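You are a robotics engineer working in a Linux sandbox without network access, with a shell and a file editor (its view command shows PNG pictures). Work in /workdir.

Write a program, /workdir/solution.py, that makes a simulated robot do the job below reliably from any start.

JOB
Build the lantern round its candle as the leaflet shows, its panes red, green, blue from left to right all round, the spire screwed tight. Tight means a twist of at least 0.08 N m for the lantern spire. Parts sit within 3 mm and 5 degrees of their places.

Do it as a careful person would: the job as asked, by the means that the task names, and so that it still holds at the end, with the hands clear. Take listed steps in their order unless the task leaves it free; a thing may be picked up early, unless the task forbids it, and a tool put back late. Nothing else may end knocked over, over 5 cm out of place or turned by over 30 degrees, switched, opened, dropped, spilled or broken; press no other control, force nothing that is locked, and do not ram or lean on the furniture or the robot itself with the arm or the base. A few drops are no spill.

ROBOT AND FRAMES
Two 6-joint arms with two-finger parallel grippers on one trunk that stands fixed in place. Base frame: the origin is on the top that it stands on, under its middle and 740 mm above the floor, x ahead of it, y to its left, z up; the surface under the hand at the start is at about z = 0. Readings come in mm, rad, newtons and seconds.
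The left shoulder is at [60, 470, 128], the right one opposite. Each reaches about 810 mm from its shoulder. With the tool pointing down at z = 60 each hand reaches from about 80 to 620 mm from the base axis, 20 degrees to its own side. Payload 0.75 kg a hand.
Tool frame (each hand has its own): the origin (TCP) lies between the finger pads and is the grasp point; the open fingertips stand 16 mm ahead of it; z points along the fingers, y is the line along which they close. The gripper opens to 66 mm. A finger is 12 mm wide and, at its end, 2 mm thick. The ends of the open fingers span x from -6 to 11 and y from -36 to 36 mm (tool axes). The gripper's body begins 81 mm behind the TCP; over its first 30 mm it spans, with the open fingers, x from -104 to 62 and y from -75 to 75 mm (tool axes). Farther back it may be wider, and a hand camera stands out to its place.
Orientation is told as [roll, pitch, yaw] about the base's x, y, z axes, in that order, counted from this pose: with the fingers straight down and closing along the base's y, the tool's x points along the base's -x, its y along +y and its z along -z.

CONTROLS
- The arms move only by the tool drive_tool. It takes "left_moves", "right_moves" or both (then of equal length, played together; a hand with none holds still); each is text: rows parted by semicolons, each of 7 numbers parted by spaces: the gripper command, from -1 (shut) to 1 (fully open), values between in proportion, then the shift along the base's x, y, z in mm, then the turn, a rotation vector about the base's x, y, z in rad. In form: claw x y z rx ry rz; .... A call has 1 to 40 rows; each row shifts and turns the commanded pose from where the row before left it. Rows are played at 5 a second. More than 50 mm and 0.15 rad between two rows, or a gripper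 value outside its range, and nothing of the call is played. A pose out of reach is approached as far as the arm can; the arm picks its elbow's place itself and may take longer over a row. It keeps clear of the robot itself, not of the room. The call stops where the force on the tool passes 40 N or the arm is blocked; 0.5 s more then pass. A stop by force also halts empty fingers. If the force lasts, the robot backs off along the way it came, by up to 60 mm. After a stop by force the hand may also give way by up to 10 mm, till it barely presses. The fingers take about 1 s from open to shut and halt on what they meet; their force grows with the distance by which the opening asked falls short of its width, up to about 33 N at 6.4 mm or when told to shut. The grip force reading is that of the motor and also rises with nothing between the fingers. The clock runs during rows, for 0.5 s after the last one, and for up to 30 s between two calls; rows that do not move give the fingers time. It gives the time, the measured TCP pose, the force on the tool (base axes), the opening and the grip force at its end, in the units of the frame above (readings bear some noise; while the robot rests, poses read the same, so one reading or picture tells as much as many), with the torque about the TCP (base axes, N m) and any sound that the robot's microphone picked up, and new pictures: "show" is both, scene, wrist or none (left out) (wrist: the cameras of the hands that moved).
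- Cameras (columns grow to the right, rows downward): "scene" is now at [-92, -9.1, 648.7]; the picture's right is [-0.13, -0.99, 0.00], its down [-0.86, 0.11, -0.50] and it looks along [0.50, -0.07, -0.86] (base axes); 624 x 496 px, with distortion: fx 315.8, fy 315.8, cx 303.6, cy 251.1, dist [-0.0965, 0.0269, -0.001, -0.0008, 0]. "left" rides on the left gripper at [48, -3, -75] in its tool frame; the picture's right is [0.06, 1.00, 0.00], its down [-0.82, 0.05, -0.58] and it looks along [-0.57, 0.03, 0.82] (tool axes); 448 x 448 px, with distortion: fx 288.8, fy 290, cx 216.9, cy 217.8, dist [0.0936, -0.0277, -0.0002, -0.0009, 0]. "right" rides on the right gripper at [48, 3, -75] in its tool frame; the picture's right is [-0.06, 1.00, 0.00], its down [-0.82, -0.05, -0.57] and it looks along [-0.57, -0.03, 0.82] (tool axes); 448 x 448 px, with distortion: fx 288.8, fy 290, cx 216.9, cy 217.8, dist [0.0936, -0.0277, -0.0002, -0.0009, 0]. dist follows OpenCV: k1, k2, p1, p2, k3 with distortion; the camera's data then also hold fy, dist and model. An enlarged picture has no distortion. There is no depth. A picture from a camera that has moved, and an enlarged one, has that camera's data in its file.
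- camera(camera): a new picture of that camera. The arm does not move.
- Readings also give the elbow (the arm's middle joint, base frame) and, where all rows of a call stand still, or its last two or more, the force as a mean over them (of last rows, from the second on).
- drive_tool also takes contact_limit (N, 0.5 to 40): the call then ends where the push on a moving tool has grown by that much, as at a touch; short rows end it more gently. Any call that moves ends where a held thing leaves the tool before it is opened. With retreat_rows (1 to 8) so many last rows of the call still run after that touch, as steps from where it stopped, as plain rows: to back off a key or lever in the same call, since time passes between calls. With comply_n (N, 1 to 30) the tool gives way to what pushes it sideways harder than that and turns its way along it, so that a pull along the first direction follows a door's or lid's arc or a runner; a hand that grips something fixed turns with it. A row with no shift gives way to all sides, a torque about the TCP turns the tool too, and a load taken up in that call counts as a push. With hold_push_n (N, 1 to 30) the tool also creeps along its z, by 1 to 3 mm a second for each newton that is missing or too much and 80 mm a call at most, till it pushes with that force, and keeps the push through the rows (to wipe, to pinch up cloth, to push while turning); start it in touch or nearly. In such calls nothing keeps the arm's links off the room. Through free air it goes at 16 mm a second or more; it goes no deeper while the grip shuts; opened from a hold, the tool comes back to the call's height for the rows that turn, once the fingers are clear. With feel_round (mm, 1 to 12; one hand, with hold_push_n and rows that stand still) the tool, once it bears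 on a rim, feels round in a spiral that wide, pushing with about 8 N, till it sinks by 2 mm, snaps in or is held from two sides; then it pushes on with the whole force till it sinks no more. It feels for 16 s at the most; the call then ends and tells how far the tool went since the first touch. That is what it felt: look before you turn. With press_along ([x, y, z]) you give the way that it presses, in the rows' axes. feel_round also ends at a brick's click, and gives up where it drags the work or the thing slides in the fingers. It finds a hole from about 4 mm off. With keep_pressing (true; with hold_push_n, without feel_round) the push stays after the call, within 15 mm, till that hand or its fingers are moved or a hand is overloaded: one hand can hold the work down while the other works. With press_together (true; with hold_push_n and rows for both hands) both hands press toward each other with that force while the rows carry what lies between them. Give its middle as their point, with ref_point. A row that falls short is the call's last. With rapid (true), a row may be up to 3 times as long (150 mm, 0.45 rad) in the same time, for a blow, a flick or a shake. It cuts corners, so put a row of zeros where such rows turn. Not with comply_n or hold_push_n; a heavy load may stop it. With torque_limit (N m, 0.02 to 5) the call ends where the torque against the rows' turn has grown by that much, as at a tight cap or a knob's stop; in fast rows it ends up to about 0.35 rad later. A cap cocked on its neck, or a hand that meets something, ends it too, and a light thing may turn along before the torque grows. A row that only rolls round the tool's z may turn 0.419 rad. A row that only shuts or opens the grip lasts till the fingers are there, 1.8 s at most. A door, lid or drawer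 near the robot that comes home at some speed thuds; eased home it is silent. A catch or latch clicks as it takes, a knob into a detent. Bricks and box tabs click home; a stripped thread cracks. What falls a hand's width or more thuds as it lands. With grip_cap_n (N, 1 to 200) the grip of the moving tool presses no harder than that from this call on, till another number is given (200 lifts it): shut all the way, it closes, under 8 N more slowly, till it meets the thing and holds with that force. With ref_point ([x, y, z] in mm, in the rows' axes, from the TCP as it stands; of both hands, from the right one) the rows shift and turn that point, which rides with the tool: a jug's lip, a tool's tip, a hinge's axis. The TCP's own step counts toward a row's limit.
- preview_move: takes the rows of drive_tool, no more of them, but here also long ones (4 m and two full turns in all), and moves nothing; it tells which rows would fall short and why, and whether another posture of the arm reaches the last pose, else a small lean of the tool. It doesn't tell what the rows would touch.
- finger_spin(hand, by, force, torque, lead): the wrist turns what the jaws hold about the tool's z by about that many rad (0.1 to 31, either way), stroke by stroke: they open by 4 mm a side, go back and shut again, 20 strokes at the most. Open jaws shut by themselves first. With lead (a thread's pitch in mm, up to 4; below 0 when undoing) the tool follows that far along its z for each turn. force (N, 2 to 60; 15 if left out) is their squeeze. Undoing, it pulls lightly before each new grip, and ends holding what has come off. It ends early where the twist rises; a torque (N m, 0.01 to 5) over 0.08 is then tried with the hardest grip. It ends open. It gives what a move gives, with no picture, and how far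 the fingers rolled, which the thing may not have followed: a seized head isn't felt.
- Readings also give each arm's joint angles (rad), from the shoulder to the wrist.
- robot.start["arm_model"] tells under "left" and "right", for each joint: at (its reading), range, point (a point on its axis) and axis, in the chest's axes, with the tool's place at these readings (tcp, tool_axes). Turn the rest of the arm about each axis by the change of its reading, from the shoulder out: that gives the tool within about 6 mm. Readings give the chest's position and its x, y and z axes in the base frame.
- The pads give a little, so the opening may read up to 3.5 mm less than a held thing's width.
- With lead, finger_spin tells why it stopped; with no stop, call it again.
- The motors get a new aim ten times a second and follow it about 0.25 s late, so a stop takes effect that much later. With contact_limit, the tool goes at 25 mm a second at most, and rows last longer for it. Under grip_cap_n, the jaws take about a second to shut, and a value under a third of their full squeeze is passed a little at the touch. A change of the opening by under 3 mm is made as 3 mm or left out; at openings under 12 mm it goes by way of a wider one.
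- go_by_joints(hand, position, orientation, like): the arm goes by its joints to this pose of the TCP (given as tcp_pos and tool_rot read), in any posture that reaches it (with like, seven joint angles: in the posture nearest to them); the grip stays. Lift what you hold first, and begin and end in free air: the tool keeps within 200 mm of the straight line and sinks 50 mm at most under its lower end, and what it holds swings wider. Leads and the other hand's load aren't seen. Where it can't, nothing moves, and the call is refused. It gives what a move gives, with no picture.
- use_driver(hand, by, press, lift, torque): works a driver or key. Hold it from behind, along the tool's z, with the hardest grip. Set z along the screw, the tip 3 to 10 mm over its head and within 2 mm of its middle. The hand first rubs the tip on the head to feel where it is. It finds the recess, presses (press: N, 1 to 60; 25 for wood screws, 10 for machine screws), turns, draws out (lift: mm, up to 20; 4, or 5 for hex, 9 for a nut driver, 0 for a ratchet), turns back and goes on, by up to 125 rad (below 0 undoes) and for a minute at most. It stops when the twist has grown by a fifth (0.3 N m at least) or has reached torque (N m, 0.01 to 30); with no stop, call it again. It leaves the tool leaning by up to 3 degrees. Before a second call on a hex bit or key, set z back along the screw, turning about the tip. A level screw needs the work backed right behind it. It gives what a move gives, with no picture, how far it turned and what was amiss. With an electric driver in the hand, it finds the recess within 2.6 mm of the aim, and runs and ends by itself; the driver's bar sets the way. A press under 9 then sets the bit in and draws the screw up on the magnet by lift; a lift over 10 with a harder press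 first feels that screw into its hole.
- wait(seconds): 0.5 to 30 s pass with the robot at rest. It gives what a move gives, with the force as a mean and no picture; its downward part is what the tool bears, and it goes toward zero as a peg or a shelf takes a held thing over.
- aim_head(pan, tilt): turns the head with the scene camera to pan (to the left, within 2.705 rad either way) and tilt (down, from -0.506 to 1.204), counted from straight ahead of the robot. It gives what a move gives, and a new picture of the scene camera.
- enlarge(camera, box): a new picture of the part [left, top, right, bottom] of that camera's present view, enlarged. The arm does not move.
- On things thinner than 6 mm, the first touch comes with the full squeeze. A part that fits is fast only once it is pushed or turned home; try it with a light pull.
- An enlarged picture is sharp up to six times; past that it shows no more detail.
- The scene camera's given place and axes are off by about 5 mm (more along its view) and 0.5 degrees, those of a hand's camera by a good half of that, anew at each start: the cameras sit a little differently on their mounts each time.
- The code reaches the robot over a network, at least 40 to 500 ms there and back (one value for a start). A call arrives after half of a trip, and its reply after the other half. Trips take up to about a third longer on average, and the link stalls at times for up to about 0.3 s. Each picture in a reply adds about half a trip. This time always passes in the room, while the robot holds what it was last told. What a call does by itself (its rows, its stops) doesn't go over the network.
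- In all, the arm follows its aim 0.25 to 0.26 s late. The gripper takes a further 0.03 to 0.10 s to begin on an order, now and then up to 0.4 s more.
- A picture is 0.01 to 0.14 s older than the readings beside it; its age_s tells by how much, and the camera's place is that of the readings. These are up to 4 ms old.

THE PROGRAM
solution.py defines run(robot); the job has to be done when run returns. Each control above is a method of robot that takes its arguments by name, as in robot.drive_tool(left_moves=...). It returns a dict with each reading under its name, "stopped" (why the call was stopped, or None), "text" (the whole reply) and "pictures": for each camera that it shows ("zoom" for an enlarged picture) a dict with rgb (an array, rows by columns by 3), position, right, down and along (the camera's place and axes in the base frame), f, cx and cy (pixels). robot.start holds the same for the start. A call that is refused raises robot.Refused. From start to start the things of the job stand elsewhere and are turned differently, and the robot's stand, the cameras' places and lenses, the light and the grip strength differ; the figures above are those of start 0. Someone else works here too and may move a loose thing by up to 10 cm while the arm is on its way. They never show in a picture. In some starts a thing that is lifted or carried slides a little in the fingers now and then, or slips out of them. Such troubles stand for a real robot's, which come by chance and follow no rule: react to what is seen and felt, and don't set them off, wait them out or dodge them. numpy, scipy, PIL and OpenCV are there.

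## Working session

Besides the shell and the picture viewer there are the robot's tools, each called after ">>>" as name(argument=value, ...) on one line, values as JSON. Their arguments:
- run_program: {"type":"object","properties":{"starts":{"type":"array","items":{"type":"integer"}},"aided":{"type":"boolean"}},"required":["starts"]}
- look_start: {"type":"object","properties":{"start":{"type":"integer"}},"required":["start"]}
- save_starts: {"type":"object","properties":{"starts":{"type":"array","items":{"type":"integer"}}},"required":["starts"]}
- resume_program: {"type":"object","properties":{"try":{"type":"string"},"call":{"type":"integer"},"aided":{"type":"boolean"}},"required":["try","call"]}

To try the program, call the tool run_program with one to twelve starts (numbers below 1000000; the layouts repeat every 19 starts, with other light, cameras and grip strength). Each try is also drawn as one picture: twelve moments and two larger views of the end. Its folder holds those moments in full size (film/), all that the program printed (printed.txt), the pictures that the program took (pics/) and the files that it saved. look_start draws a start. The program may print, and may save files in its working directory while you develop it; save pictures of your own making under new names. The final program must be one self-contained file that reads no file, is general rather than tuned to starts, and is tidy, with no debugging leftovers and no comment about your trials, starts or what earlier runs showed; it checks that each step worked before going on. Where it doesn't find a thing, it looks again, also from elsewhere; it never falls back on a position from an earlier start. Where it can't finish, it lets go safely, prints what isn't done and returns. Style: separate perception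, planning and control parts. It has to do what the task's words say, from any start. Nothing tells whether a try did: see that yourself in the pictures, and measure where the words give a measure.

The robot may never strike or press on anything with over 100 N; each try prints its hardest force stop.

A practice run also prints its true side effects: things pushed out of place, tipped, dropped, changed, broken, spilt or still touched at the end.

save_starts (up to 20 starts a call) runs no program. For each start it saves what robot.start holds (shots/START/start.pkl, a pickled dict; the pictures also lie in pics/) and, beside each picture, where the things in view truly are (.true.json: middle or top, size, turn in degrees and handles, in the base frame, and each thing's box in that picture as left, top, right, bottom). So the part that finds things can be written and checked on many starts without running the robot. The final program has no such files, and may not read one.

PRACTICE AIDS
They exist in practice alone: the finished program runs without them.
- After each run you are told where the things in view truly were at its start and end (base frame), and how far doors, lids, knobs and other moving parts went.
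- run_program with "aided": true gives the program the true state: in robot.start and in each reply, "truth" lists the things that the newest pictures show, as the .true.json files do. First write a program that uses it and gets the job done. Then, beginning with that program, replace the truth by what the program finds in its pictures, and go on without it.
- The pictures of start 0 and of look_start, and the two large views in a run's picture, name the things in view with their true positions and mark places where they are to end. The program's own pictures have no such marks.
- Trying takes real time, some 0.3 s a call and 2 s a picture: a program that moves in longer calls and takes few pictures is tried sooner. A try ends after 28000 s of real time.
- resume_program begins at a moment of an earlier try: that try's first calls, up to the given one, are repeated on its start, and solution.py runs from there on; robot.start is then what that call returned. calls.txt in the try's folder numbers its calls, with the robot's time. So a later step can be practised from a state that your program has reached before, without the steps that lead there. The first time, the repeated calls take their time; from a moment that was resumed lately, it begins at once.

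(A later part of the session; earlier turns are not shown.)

```bash
cd /workdir && ls && wc -l src/*.py *.py
```

```text
__pycache__
dev.py
devhooks.py
exp.py
id5.pkl
lab.py
lags.py
layouts.py
m_fing.py
m_foot.py
m_more.py
m_peg.py
m_rack.py
m_rest.py
mos.py
pics
rec.py
replay.py
runs
shots
solution.py
src
start0
t1.py
t10.py
t11.py
t12.py
t13.py
t14.py
t2.py
t3.py
t4.py
t5.py
t6.py
t7.py
t8.py
t9.py
view
xp.py
    91 src/a_geometry.py
   133 src/b_shape.py
   169 src/c_parts.py
   233 src/d_fit.py
   129 src/e_world.py
   121 src/f_survey.py
    71 src/g_kin.py
   225 src/h_arm.py
    32 src/i_calibration.py
   137 src/j_planner.py
   144 src/k_grasps.py
   246 src/l_skills.py
   241 src/m_job.py
    83 dev.py
    62 devhooks.py
    70 exp.py
    61 lab.py
    17 lags.py
     8 layouts.py
    39 m_fing.py
    33 m_foot.py
    44 m_more.py
    30 m_peg.py
    47 m_rack.py
    59 m_rest.py
     9 mos.py
    15 rec.py
    18 replay.py
     4 solution.py
    20 t1.py
     7 t10.py
    13 t11.py
    17 t12.py
    33 t13.py
    12 t14.py
    29 t2.py
    10 t3.py
    33 t4.py
    21 t5.py
    29 t6.py
    13 t7.py
    13 t8.py
    41 t9.py
    18 xp.py
  2880 total
```

```bash
cd /workdir && cat src/m_job.py && cat devhooks.py 2>/dev/null || cat src/devhooks.py; cat solution.py
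```

```text
from l_skills import *
# =============================================================================
# The job
# =============================================================================

HEAD_VIEWS = [(0.0, 1.0), (0.5, 1.1), (-0.5, 1.1)]
THREAD_PITCH, TIGHT, TIGHTENING = 1.0, 0.1, 0.14
STROKE_START, STROKE = -1.5, 3.0
TRIES = 5


class Job(Skills):
    def steps(self):
        """The leaflet's steps in their order."""
        world = self.world
        yield "find the parts", self.survey
        yield "bring the foot within reach of both hands", self.prepare_site
        yield "set the candle in its cup", self.fit_candle
        for k in range(6):
            yield f"set post {k + 1} in its socket", lambda count=k + 1: self.fit_post(count)
        for k in range(6):
            yield f"slide in pane {k + 1} ({PANE_COLOURS[k % 3]})", lambda index=k: self.fit_pane(index)
        yield "put the roof on", self.fit_roof
        yield "screw the spire tight", self.fit_spire
        yield "centre the roof", self.centre_roof

    def run(self):
        steps = list(self.steps())
        for done, (name, step) in enumerate(steps):
            log("==", name)  # dev
            if not self.attempt(step):
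                print("Not done:", "; ".join(name for name, _ in steps[done:]))
                break
            checkpoint(self, str(done))  # dev
        else:
            print("The lantern is built.")
        for arm in self.arms:
            self.park(arm)

    def attempt(self, step):
        trouble = None
        for _ in range(TRIES):
            try:
                if trouble:
                    self.recover(trouble)
                step()
                return True
            except Trouble as error:
                print(f"Trouble: {error}.")
                log("TROUBLE", error)  # dev
                trouble = error
        return False

    # ---- finding things

    def survey(self):
        world = self.world
        for arm in self.arms:
            self.park(arm)
        self.head.aim(*HEAD_VIEWS[0])
        for thing in (world.leaflet, world.pane_rack, world.foot, world.post_rack, world.roof, world.spire, world.candle):
            if not thing.known:
                self.find(thing)
        sort_panes(self.head.look(apply(world.pane_rack.pose, world.assembly(world.pane_rack).corners), 10), world)

    def find(self, thing):
        """Searches the table for a thing, with the head turned this way and that."""
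        thing.holder = thing.local = None
        for k, angles in enumerate(HEAD_VIEWS):
            if k:
                self.head.aim(*angles)
            where = search(self.head.look, self.world, thing)
            if where is not None:
                log("found", thing.name, apply(where, thing.centre), lean(where) / DEG)  # dev
                return thing.put(where)
        raise Lost(thing)

    def recover(self, trouble):
        lost = getattr(trouble, "thing", None)
        for arm in self.arms:
            for part in self.world.load_of(arm):
                if not self.holds(arm, part):
                    lost = part
                    part.holder = part.local = None
        if lost is not None:
            if lost.holder in (self.world.post_rack, self.world.pane_rack):
                lost = lost.holder
            for arm in self.arms:
                self.park(arm)
            self.head.aim(*HEAD_VIEWS[0])
            self.find(lost)

    # ---- moving loose parts

    def set_upright(self, part, receiver, keep_out=()):
        """Stands a round part on a free spot that the receiving arm can reach."""
        arm = part.holder or self.nearest(part.middle)
        self.ready(arm)
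        spots = plan_spots(self.world, part, [arm, receiver], keep_out)
        log("spots", spots)  # dev
        places = [upright((*spot, 0), yaw) for spot in spots for yaw in np.arange(12) * np.pi / 6]
        if part.holder is None and part.lying:
            down = turn(EZ, heading(-part.pose[2, :3]))
            rim = shift(x=0.7 * part.shape.bounds[1, 0])
            places = [place @ rim @ turn(EY, 10 * DEG) @ inverse(down @ rim) for place in places]
            self.take(arm, part, places, grips=lambda: lying_grips(part, (55, 48, 42, 62)))
            self.lift(arm, part)
        elif part.holder is None:
            self.take(arm, part, places)
            self.lift(arm, part)
        self.put_down(arm, part, places)

    def fetch(self, arm, part, base, seats):
        """Gets the part into this hand, held so as to suit one of the seats."""
        if part.holder is arm:
            return
        depth = HANDLING[part.name].seat_depth
        self.ready(arm)
        if part.holder is None and (part.lying or plan_grasp(
                self.planner(arm, [part]), part, [base.pose @ seat for seat in seats], depth)[0] is None):
            self.set_upright(part, arm)
            self.ready(arm)
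        self.take(arm, part, [base.pose @ seat for seat in seats], depth)
        self.lift(arm, part)

    def fit(self, arm, part, base, seat):
        self.fetch(arm, part, base, part.likes(seat))
        self.insert(arm, part, base, part.likes(seat))

    # ---- the steps

    def prepare_site(self):
        world, foot = self.world, self.world.foot
        site = plan_site(world, *self.arms, [world.candle, world.spire])
        log("site", site[:3, 3], "foot", foot.middle)  # dev
        room = building_room(foot, site)
        for part in (world.candle, world.spire):
            to_way = way_gap(part.middle[None], foot.middle, site[:3, 3])
            if part.holder or to_way < 115 or np.linalg.norm((part.middle - site[:3, 3])[:2]) < 135 and part is world.spire:
                self.set_upright(part, self.nearest(site[:3, 3] if part is world.spire else part.middle), [room])
        for _ in range(3):
            if np.linalg.norm((foot.middle - site[:3, 3])[:2]) < 15:
                break
            arm = self.nearest(foot.middle, site[:3, 3])
            self.ready(arm)
            self.slide_foot(arm, site)

    def fit_candle(self):
        candle, foot = self.world.candle, self.world.foot
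        if candle.holder is not foot:
            self.fit(candle.holder or self.nearest(candle.middle), candle, foot, CUP)

    def fit_post(self, count):
        world, arm = self.world, self.arms[0]
        loose = [post for post in world.posts if post.holder is not world.foot]
        if len(loose) > 6 - count:
            free = [seat for seat in SOCKETS if all(np.linalg.norm((seat - post.local)[:3, 3]) > 10
                                                    for post in world.posts if post not in loose)]
            seat = max(free, key=lambda seat: np.linalg.norm(apply(world.foot.pose, seat[:3, 3]) - arm.chain.shoulder))
            post = min(loose, key=lambda post: (post.holder is world.post_rack, np.linalg.norm(post.middle - world.foot.middle)))
            self.fit(arm, post, world.foot, seat)

    def fit_pane(self, index):
        world, arm = self.world, self.arms[1]
        loose = [pane for pane in world.panes if pane.holder is not world.foot]
        if len(loose) > 5 - index:
            pane = min((pane for pane in loose if pane.colour == PANE_COLOURS[index % 3]),
                       key=lambda pane: (pane.holder is world.pane_rack, np.linalg.norm(pane.middle - world.foot.middle)))
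            self.fit(arm, pane, world.foot, SLOTS[index])

    def fit_roof(self):
        roof, foot = self.world.roof, self.world.foot
        if roof.holder is not foot:
            self.fit(self.arms[1], roof, foot, ROOF_SEAT)

    def fit_spire(self):
        spire, roof = self.world.spire, self.world.roof
        arm = self.nearest(roof.middle)
        if spire.holder is not roof:
            self.fetch(arm, spire, roof, spire.likes(SPIRE_SEAT))
            seats = sorted(spire.likes(SPIRE_SEAT), key=lambda seat: abs(
                arm.joints_for(self.tool_for(spire, roof, seat, 0.0))[5] - STROKE_START))
            self.enter(arm, spire, roof, seats[:2])
            arm.roll(STROKE, torque_limit=TIGHT)
            spire.put(spire.pose, roof)
        for _ in range(16):
            gap = self.regrip_spire(arm)
            if gap < 0.8:
                break
            arm.open_to(0, grip_cap_n=8)
            through = arm.roll(STROKE, torque_limit=TIGHT)
            log("  stroke", gap, arm.width, arm.reading("wrist_torque"))  # dev
            if not through and gap < 2:
                break
        for _ in range(4):
            self.regrip_spire(arm)
            if arm.spin_tight(TIGHTENING, THREAD_PITCH) >= TIGHT:
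                break
        else:
            raise Trouble("the spire does not get tight")
        arm.move(shift(z=45) @ arm.pose)

    def regrip_spire(self, arm):
        """Opens the fingers and sets them round the spire for the next stroke. Gives the gap under it."""
        spire, roof = self.world.spire, self.world.roof
        arm.open_to(HANDLING["spire"].opening - 4, grip_cap_n=200)
        arm.roll(STROKE_START - arm.q[5])
        self.observe(arm, roof, 5, 5)
        self.observe(arm, spire, 5)
        place = apply(spire.pose, (0, 0, 20.5))
        goal = pose(place, turn_between(arm.pose[:3, 2], -EZ) @ arm.pose[:3, :3])
        log("  regrip", difference(arm.pose, goal) * DD, "spire", self.offset(spire, roof, SPIRE_SEAT))  # dev
        if np.abs(difference(goal, arm.pose) * SWAY).max() > 1.8:
            arm.move(goal, fastest=6, slowest=2)
        return self.offset(spire, roof, SPIRE_SEAT)[2]

    def centre_roof(self):
        """Screwing turns and shifts the roof within its play; it is lifted by the spire and set straight."""
        world, roof, spire = self.world, self.world.roof, self.world.spire
        arm = self.nearest(roof.middle)
        for _ in range(4):
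            self.go(arm, plan_view(self.planner(arm), world.foot.middle + 90 * EZ, 270, 50, 0))
            self.observe(arm, world.foot)
            self.observe(arm, roof, 6, 5)
            seat = min(roof.likes(ROOF_SEAT), key=lambda seat: np.linalg.norm(difference(seat, roof.local)[3:]))
            error = difference(roof.local, seat)
            log("roof error", error * DD)  # dev
            if np.linalg.norm(error[:3]) < 1.7 and np.linalg.norm(error[3:]) < 2.5 * DEG:
                return
            grasp, _ = plan_grasp(self.planner(arm, [spire]), spire, [spire.pose])
            arm.claw = 2 * HANDLING["spire"].opening / FULL_OPENING - 1
            self.go(arm, spire.pose @ backed_off(spire, grasp, 15))
            world.foot.put(self.sight(arm, roof, 6, 0) @ inverse(roof.local))
            self.close_on(arm, spire, grasp)
            roof.put(self.sight(arm, roof, 5, 0), arm)
            for height in (3.0, -0.5):
                self.lower(arm, roof, world.foot, seat, height, 2)
            arm.open_to(HANDLING["spire"].opening)
            roof.put(roof.pose, world.foot)
            arm.move(shift(z=45) @ arm.pose)
        raise Trouble("the roof does not sit straight")
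"""development only: logging, overlays, checkpoints"""
import sys,pickle,os,time
sys.path[:0]=['/workdir','/workdir/src']
import numpy as np, cv2
np.set_printoptions(precision=2,suppress=True,linewidth=200)
DD=np.array([1,1,1,57.3,57.3,57.3])
class D: link=None; n=0; calls=0; t0=time.time()
def log(*a):
    t=D.link.readings['time_s'] if D.link else 0
    with open('log.txt','a') as f: print('%6.1f c%d'%(t,D.calls),*[('%.2f'%x if isinstance(x,float) else x) for x in a],file=f)
def show(view,shape,found,tag,before=None,screens=()):
    import dev
    from a_geometry import difference
    D.n+=1
    log(f'[{D.n}]',tag,'sup %.2f n %d'%(found.support,found.count),'' if before is None else difference(found.pose,before)*DD)
    os.makedirs('ov',exist_ok=True)
    im=dev.overlay(view,[(shape,found.pose)],1.25,screens); cv2.putText(im,f'{D.n} {tag} {found.support:.2f}',(4,16),0,0.5,(255,255,255),2)
    cv2.imwrite(f'ov/{D.n:03d}.jpg',im)
    pickle.dump(dict(rgb=cv2.imencode('.png',view.rgb)[1],f=view.f,cx=view.cx,cy=view.cy,camera=view.camera,found=found.pose,before=before,tag=tag,
        tools=[(a.pose,a.width) for a in D.job.arms],things=[(t.name,None if t.local is None else t.pose,t.local,('arm',D.job.arms.index(t.holder)) if t.holder in D.job.arms else None if t.holder is None else D.job.world.things.index(t.holder)) for t in D.job.world.things]),open(f'ov/{D.n:03d}.pkl','wb'))
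class Counting:
    def __init__(s,robot): s._r=robot; s.start=robot.start; s.Refused=robot.Refused
    def __getattr__(s,name):
        if name.startswith('__'): raise AttributeError(name)
        f=getattr(s._r,name)
        def g(**kw):
            r=f(**kw); D.calls+=1
            if r.get('stopped'): log('STOPPED',name,r['stopped'])
            return r
        return g
def attach(job):
    D.link,D.job=job.link,job; job.link.robot=Counting(job.link.robot)
def checkpoint(job,name):
    import c_parts
    robot=job.link.robot; job.link.robot=None
    class P(pickle.Pickler):
        def persistent_id(s,o):
            for k,v in vars(c_parts).items():
                if v is o and isinstance(o,c_parts.Shape): return k
    os.makedirs('ck',exist_ok=True)
    P(open(f'ck/{name}.pkl','wb')).dump((job,D.calls)); job.link.robot=robot; log('CHECKPOINT',name,'call',D.calls)
def restore(robot,path):
    import c_parts
    class U(pickle.Unpickler):
        def persistent_load(s,k): return getattr(c_parts,k)
    job,D.calls=U(open(path,'rb')).load(); job.link.robot=robot; attach(job); return job
def truth_survey(job):
    from a_geometry import upright,turn,shift,EZ,EY,DEG,inverse,apply,pose
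    import c_parts as C
    T=job.link.readings['truth']; W=job.world; g=lambda s:[t for t in T if s in t['name']]
    up=lambda t,d=0: upright([*t['centre'][:2],t['foot_top_z'][0]],(t['yaw']+d)*DEG)
    W.foot.put(up(g('foot')[0],90)); W.roof.put(up(g('roof')[0],90)); W.candle.put(up(g('candle')[0]))
    for rack,parts,name in((W.post_rack,W.posts,'post'),(W.pane_rack,W.panes,'pane')):
        ts=g(name); c=np.mean([t['centre'] for t in ts],0); rack.put(upright((c[0],c[1],0),ts[0]['yaw']*DEG))
        for p,t in zip(parts,ts):
            p.put(up(t),rack)
            if name=='pane': p.colour=t['name'].split()[0]
    s=g('spire')[0]; W.spire.put(upright(s['centre'],(s['yaw']+180)*DEG)@turn(EY,np.pi/2)@shift(z=-21))
    W.leaflet.put(upright((412.5,155,0),5.3*DEG))

def lag_log(arm,path,aims,sense,free):
    with open('lag.pkl','ab') as f: pickle.dump(dict(side=arm.side,path=path,aims=np.array(aims),sense=sense,free=free,q=arm.q,load=[t.name for t in D.job.world.load_of(arm)],jz=arm.chain.jacobian(arm.q)[2],call=D.calls,F=arm.reading('force')),f)
import sys; sys.path[:0]=['/workdir','/workdir/src']
from m_job import *
def run(robot):
    job=Job(robot); attach(job); job.run()
```

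```bash
cd /workdir && cat src/a_geometry.py src/b_shape.py src/c_parts.py
```

```text
import re
from functools import cached_property

import cv2
import numpy as np
from scipy.spatial import ConvexHull
from scipy.spatial.transform import Rotation

# =============================================================================
# Geometry: poses are 4 x 4 matrices, lengths are mm, angles are rad
# =============================================================================

EX, EY, EZ = np.eye(3)
DEG = np.pi / 180
SIXTH = np.pi / 3
FINGERS_DOWN = np.diag([-1.0, 1.0, -1.0])


def unit(v):
    v = np.asarray(v, float)
    return v / (np.linalg.norm(v, axis=-1, keepdims=True) + 1e-12)


def wrap(angle, period=2 * np.pi):
    return (angle + period / 2) % period - period / 2


def polar(radius, angle, z=0.0):
    return np.stack(np.broadcast_arrays(radius * np.cos(angle), radius * np.sin(angle), z), -1)


def rotation(vector):
    return cv2.Rodrigues(np.asarray(vector, float))[0]


def rotation_vector(matrix):
    return Rotation.from_matrix(matrix[:3, :3]).as_rotvec()


def pose(position=(0, 0, 0), axes=None):
    out = np.eye(4)
    out[:3, 3] = position
    if axes is not None:
        out[:3, :3] = axes
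    return out


def shift(x=0.0, y=0.0, z=0.0):
    return pose((x, y, z))


def turn(axis, angle):
    return pose(axes=rotation(np.asarray(axis, float) * angle))


def upright(position, yaw):
    return pose(position, rotation(EZ * yaw))


def inverse(t):
    return pose(-t[:3, :3].T @ t[:3, 3], t[:3, :3].T)


def apply(t, points):
    return np.asarray(points, float) @ t[:3, :3].T + t[:3, 3]


def nudged(t, step):
    """The pose shifted by step[:3] and turned about its own origin by step[3:]."""
    return pose(t[:3, 3] + step[:3], rotation(step[3:]) @ t[:3, :3])


def difference(goal, t):
    """The step for which nudged(t, step) is goal."""
    return np.r_[goal[:3, 3] - t[:3, 3], rotation_vector(goal[:3, :3] @ t[:3, :3].T)]


def heading(v):
    return float(np.arctan2(v[1], v[0]))


def lean(t):
    """The angle between the pose's z axis and the vertical."""
    return float(np.arccos(np.clip(t[2, 2], -1, 1)))


def turn_between(a, b):
    """The shortest rotation that takes direction a to direction b."""
    a, b = unit(a), unit(b)
    axis = np.cross(a, b)
    return rotation(unit(axis) * np.arctan2(np.linalg.norm(axis), a @ b))
from a_geometry import *
# =============================================================================
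# Perception: models of the things, as edges to look for and solids that hide them
# =============================================================================


class Shape:
    def __init__(self, spacing=2.0):
        self.spacing = spacing
        self.points = np.zeros((0, 3))
        self.tangents = np.zeros((0, 3))
        self.weights = np.zeros(0)
        self.cones = []
        self.solids = []

    def _add(self, points, tangents, weights):
        self.points = np.vstack([self.points, points])
        self.tangents = np.vstack([self.tangents, np.broadcast_to(tangents, points.shape)])
        self.weights = np.r_[self.weights, np.broadcast_to(weights, len(points))]

    def _fractions(self, length, spacing):
        count = max(2, int(length / (spacing or self.spacing) + 0.37))
        return (np.arange(count) + 0.5) / count

    def line(self, a, b, weight=1.0, spacing=None):
        a, b = np.asarray(a, float), np.asarray(b, float)
        along = self._fractions(np.linalg.norm(b - a), spacing)
        self._add(a + along[:, None] * (b - a), unit(b - a), weight)

    def loop(self, corners, weight=1.0, spacing=None):
        for a, b in zip(corners, np.roll(corners, -1, 0)):
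            self.line(a, b, weight, spacing)

    def arc(self, centre, radius, start=0.0, end=2 * np.pi, weight=1.0, spacing=None):
        angles = start + (end - start) * self._fractions(radius * (end - start), spacing)
        self._add(np.asarray(centre) + polar(radius, angles), polar(1, angles + np.pi / 2), weight)

    def hull(self, corners):
        """Adds the convex hull of the corners as a solid."""
        corners = np.asarray(corners, float)
        planes = np.unique(np.round(ConvexHull(corners).equations, 5), axis=0)
        middle = corners.mean(0)
        self.solids.append((planes, middle, np.linalg.norm(corners - middle, axis=1).max(), corners))

    def box(self, low, high, weight=1.0, spacing=None):
        corners = box_corners(low, high)
        for a in range(8):
            for bit in (1, 2, 4):
                if weight and not a & bit:
                    self.line(corners[a], corners[a | bit], weight, spacing)
        self.hull(corners)

    def cone(self, xy, z0, r0, z1, r1, weight=1.0, spacing=None):
        """Adds a round solid with an axis along z; its outline depends on the view."""
        centre = np.array([xy[0], xy[1], 0.0])
        if weight:
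            along = self._fractions(np.hypot(z1 - z0, r1 - r0), spacing)
            self.cones.append((centre, z0 + along * (z1 - z0), r0 + along * (r1 - r0),
                               (r1 - r0) / (z1 - z0), weight))
        angles = np.arange(20) * np.pi / 10
        self.hull(centre + np.vstack([polar(r0, angles, z0), polar(r1, angles, z1)]))

    def include(self, other, where, weight=1.0):
        """Adds another shape that stands upright at the given pose."""
        self._add(apply(where, other.points), other.tangents @ where[:3, :3].T, weight * other.weights)
        for centre, z, r, slope, cone_weight in other.cones:
            self.cones.append((apply(where, centre) * (1, 1, 0), z + where[2, 3], r, slope, weight * cone_weight))
        for planes, middle, radius, corners in other.solids:
            self.solids.append((planes @ inverse(where), apply(where, middle), radius, apply(where, corners)))

    @cached_property
    def corners(self):
        return np.vstack([solid[3] for solid in self.solids])

    @cached_property
    def bounds(self):
        return np.array([self.corners.min(0), self.corners.max(0)])

    @cached_property
    def skin(self):
        """Points spread over the surface of the solids."""
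        pitch = np.clip(np.ptp(self.bounds, axis=0).max() / 22, 5, 20)
        points = []
        for _, _, _, corners in self.solids:
            for triangle in corners[ConvexHull(corners).simplices]:
                n = 1 + int(np.linalg.norm(triangle - np.roll(triangle, 1, 0), axis=1).max() / pitch)
                shares = np.array([(a, b, n - a - b) for a in range(n + 1) for b in range(n + 1 - a)]) / n
                points.append(shares @ triangle)
        points = np.vstack(points)
        points = points[np.argsort(-np.linalg.norm(points - self.bounds.mean(0), axis=1))]
        return points[np.unique(np.floor(points / pitch), axis=0, return_index=True)[1]]

    def edges(self, eye):
        """Points, tangents and weights of all edges as seen from eye, hidden ones included."""
        points, tangents, weights = [self.points], [self.tangents], [self.weights]
        for centre, z, r, slope, weight in self.cones:
            e = eye - centre
            cosine = (r[0] + slope * (e[2] - z[0])) / (np.hypot(e[0], e[1]) + 1e-9)
            if abs(cosine) < 0.97:
                for side in (-1, 1):
                    angle = heading(e) + side * np.arccos(cosine)
                    points.append(centre + polar(r, angle, z))
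                    tangents.append(np.tile(unit(polar(slope, angle, 1.0)), (len(z), 1)))
                    weights.append(np.full(len(z), weight))
        return np.vstack(points), np.vstack(tangents), np.concatenate(weights)

    def hides(self, eye, points, margin):
        """Which points lie behind the solids, when these are grown by margin."""
        hidden = np.zeros(len(points), bool)
        rays = points - eye
        length2 = (rays ** 2).sum(1)
        for planes, middle, radius, _ in self.solids:
            nearest = np.clip(rays @ (middle - eye) / length2, 0, 1)
            miss = np.linalg.norm(eye + nearest[:, None] * rays - middle, axis=1)
            near = np.flatnonzero((miss < radius + abs(margin)) & ~hidden)
            if not len(near):
                continue
            rate = rays[near] @ planes[:, :3].T
            rate[np.abs(rate) < 1e-9] = 1e-9
            crossing = -(planes[:, :3] @ eye + planes[:, 3] - margin) / rate
            enter = np.where(rate < 0, crossing, 0).max(1)
            leave = np.where(rate > 0, crossing, 1).min(1)
            hidden[near] = np.maximum(enter, 0) < np.minimum(leave, 1)
        return hidden


def hexagon(radius, z):
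    return polar(radius, np.arange(6) * SIXTH, z)


def box_corners(low, high):
    return np.array([[x, y, z] for x in (low[0], high[0]) for y in (low[1], high[1])
                     for z in (low[2], high[2])], float)
from b_shape import *
# =============================================================================
# Perception: the parts of the lantern
# =============================================================================

RING_RADIUS = 60.0
FOOT_TOP = 33.0


def foot_shape():
    """Origin under the middle; a socket lies on the x axis."""
    shape = Shape(2.5)
    tiers = [hexagon(88, 0), hexagon(88, 7), hexagon(78, 16)]
    for tier in tiers:
        shape.loop(tier)
    shape.hull(np.vstack(tiers))
    for k in range(6):
        angle = k * SIXTH
        socket = polar(RING_RADIUS, angle, FOOT_TOP)
        shape.loop(socket + polar(7.45, angle + np.pi + np.arange(3) * 2 * SIXTH), spacing=1.2)
        shape.arc(socket, 10.8, angle - 1.7, angle + 1.7, weight=0.3)
        shape.cone(socket, 16, 11, FOOT_TOP, 11, weight=0.5)
        wall = turn(EZ, angle + SIXTH / 2) @ shift(RING_RADIUS * np.cos(SIXTH / 2))
        for x in (-2.8, 2.8):
            shape.line(*apply(wall, [[x, -18, FOOT_TOP], [x, 18, FOOT_TOP]]), weight=0.5)
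        shape.hull(apply(wall, box_corners((-2.8, -25, 16), (2.8, 25, FOOT_TOP))))
    shape.arc((0, 0, FOOT_TOP), 14.45)
    shape.arc((0, 0, FOOT_TOP), 11.4)
    shape.cone((0, 0), 16, 14.45, FOOT_TOP, 14.45)
    return shape


POST_RADIUS, POST_LENGTH, PEG_LENGTH = 7.92, 112.0, 16.0
GROOVE_HALF_WIDTH, GROOVE_FLOOR = 1.9, 3.5


def post_shape():
    """Origin under the peg; a groove faces along x."""
    shape = Shape(1.0)
    gap = np.arcsin(GROOVE_HALF_WIDTH / POST_RADIUS)
    lip, floor = POST_RADIUS * np.cos(gap), GROOVE_FLOOR
    for k in range(3):
        angle = k * 2 * SIXTH
        for z in (PEG_LENGTH, POST_LENGTH):
            shape.arc((0, 0, z), POST_RADIUS, angle + gap, angle + 2 * SIXTH - gap)
        groove = apply(turn(EZ, angle), [[x, y * GROOVE_HALF_WIDTH, POST_LENGTH]
                                         for x, y in ((lip, -1), (floor, -1), (floor, 1), (lip, 1))])
        for a, b in zip(groove, groove[1:]):
            shape.line(a, b)
        for corner in groove[[0, 3]]:
            shape.line(corner, corner - (POST_LENGTH - PEG_LENGTH) * EZ, spacing=3)
    shape.cone((0, 0), PEG_LENGTH, POST_RADIUS, POST_LENGTH, POST_RADIUS, spacing=3)
    peg = [np.vstack([apply(turn(EZ, k * 2 * SIXTH), [[-corner, flat, z], [-corner, -flat, z]]) for k in range(3)])
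           for z, corner, flat in ((0, 3.5, 0.1), (3, 5.95, 0.65), (PEG_LENGTH, 5.95, 0.65))]
    shape.loop(peg[1], spacing=0.7)
    shape.hull(np.vstack(peg))
    return shape


PANE_WIDTH, PANE_THICKNESS, PANE_HEIGHT = 52.0, 3.0, 94.0


def pane_shape():
    """Origin under the middle; x runs along the width. Seen edge-on, its corners tell the most."""
    shape = Shape(1.5)
    shape.box((-PANE_WIDTH / 2, -PANE_THICKNESS / 2, 0), (PANE_WIDTH / 2, PANE_THICKNESS / 2, PANE_HEIGHT))
    for x in (-PANE_WIDTH / 2, PANE_WIDTH / 2):
        for z in (0, PANE_HEIGHT):
            shape.line((x, -0.9, z), (x, 0.9, z), weight=5, spacing=0.6)
    return shape


def turned_shape(profile, spacing):
    """A round part from its profile, which lists heights and radii."""
    shape = Shape(spacing)
    for (z0, r0), (z1, r1) in zip(profile, profile[1:]):
        shape.cone((0, 0), z0, r0, z1, r1)
    for z, radius in profile:
        shape.arc((0, 0, z), radius)
    return shape


CANDLE_PROFILE = [(0, 11), (58, 11), (60, 9)]
SPIRE_PROFILE = [(0, 10), (4, 14), (17, 14), (24, 5.8), (42, 1.5)]
ROOF_PROFILE = [(0, 73.5), (12, 73.5), (37, 44), (51.5, 14)]
KNOB_RADIUS, KNOB_TOP, STUD_RADIUS, STUD_TOP = 12.5, 70.5, 2.5, 80.0


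def roof_shape():
    """Origin under the middle; a corner lies on the x axis."""
    shape = Shape(2.5)
    tiers = [hexagon(radius, z) for z, radius in ROOF_PROFILE]
    for tier in tiers:
        shape.loop(tier)
    for lower, upper in zip(tiers, tiers[1:]):
        for a, b in zip(lower, upper):
            shape.line(a, b)
    shape.hull(np.vstack(tiers))
    for z0, z1, radius in ((ROOF_PROFILE[-1][0], KNOB_TOP, KNOB_RADIUS), (KNOB_TOP, STUD_TOP, STUD_RADIUS)):
        shape.cone((0, 0), z0, radius, z1, radius, spacing=1.2)
        shape.arc((0, 0, z1), radius, spacing=1.2)
    return shape


POST_PLACES = [shift(x, y, 10) for x in (-30, 30) for y in (-60, 0, 60)]
PANE_PLACES = [shift(x, y, 10) for x in (-82, 0, 82) for y in (-35, 35)]


def post_rack_shape():
    shape = Shape(3.0)
    shape.box((-55, -85, 0), (55, 85, 26))
    return shape


def pane_rack_shape():
    shape = Shape(3.0)
    shape.box((-125.5, -60, 0), (125.5, 60, 10))
    for y in (-47, -32.9, 23, 37.1):
        shape.box((-118, y, 10), (118, y + 9.9, 28), weight=0.5)
    return shape


def leaflet_shape():
    """A tent; origin in the middle of the printed face's lower edge, x to the back."""
    shape = Shape(6.0)
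    face = np.array([[0, -210, 0], [0, 210, 0], [94, 210, 282], [94, -210, 282]])
    shape.loop(face)
    shape.hull(np.vstack([face, [[188, -210, 0], [188, 210, 0]]]))
    return shape


def stand_shape():
    """The robot's fixed parts: the head's pole and the arms' bases."""
    shape = Shape()
    for xy, radius, top in (((0, 0), 62, 45), ((0, 0), 45, 105), ((60, 470), 110, 20), ((60, -470), 110, 20),
                            ((60, 470), 75, 130), ((60, -470), 75, 130)):
        shape.cone(xy, 0, radius, top, radius, weight=0)
    ring = polar(24, np.arange(8) * np.pi / 4)
    shape.hull(np.vstack([ring + (-10, 0, 105), ring + (-180, 0, 584)]))
    return shape


PAD, FINGERTIP = np.array([2.5, 0.0, 8.0]), 16.0


def gripper_shape(width):
    """The fingers at this opening, in the tool's frame."""
    shape = Shape(1.0)
    for side in (-1, 1):
        def place(points):
            return (np.asarray(points, float) + (0, width / 2, 0)) * (1, side, 1)
        shape.line(*place([[8.04, 2.3, 16], [14.3, 15.5, -15]]))
        shape.line(*place([[8.04, 0, 16], [-1.85, 0, 16]]), spacing=0.7)
        shape.line(*place([[-1.85, 0, 16], [-13, 3, -15]]))
        sections = ((16, (-1.85, 8.04), (0.3, 2.3)), (-15, (-13, 14.3), (2.2, 15.5)), (-55, (-27, 23), (5, 30)))
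        shape.hull(place([[x, y, z] for z, xs, ys in sections for x in xs for y in ys]))
        shape.hull(place(box_corners((-30, 5, -85), (29, 45, -43))))
    return shape


FOOT, POST, PANE, ROOF = foot_shape(), post_shape(), pane_shape(), roof_shape()
CANDLE, SPIRE = turned_shape(CANDLE_PROFILE, 1.2), turned_shape(SPIRE_PROFILE, 0.8)
POST_RACK, PANE_RACK, LEAFLET, STAND = post_rack_shape(), pane_rack_shape(), leaflet_shape(), stand_shape()

SOCKETS = [turn(EZ, k * SIXTH) @ shift(RING_RADIUS, 0, FOOT_TOP - PEG_LENGTH) for k in range(6)]
SLOTS = [turn(EZ, (k + 0.5) * SIXTH) @ shift(RING_RADIUS * np.cos(SIXTH / 2), 0, FOOT_TOP) @ turn(EZ, np.pi / 2)
         for k in range(6)]
POST_TOP = FOOT_TOP - PEG_LENGTH + POST_LENGTH
CUP, ROOF_SEAT, SPIRE_SEAT = shift(z=16), shift(z=POST_TOP - 9), shift(z=KNOB_TOP)
```

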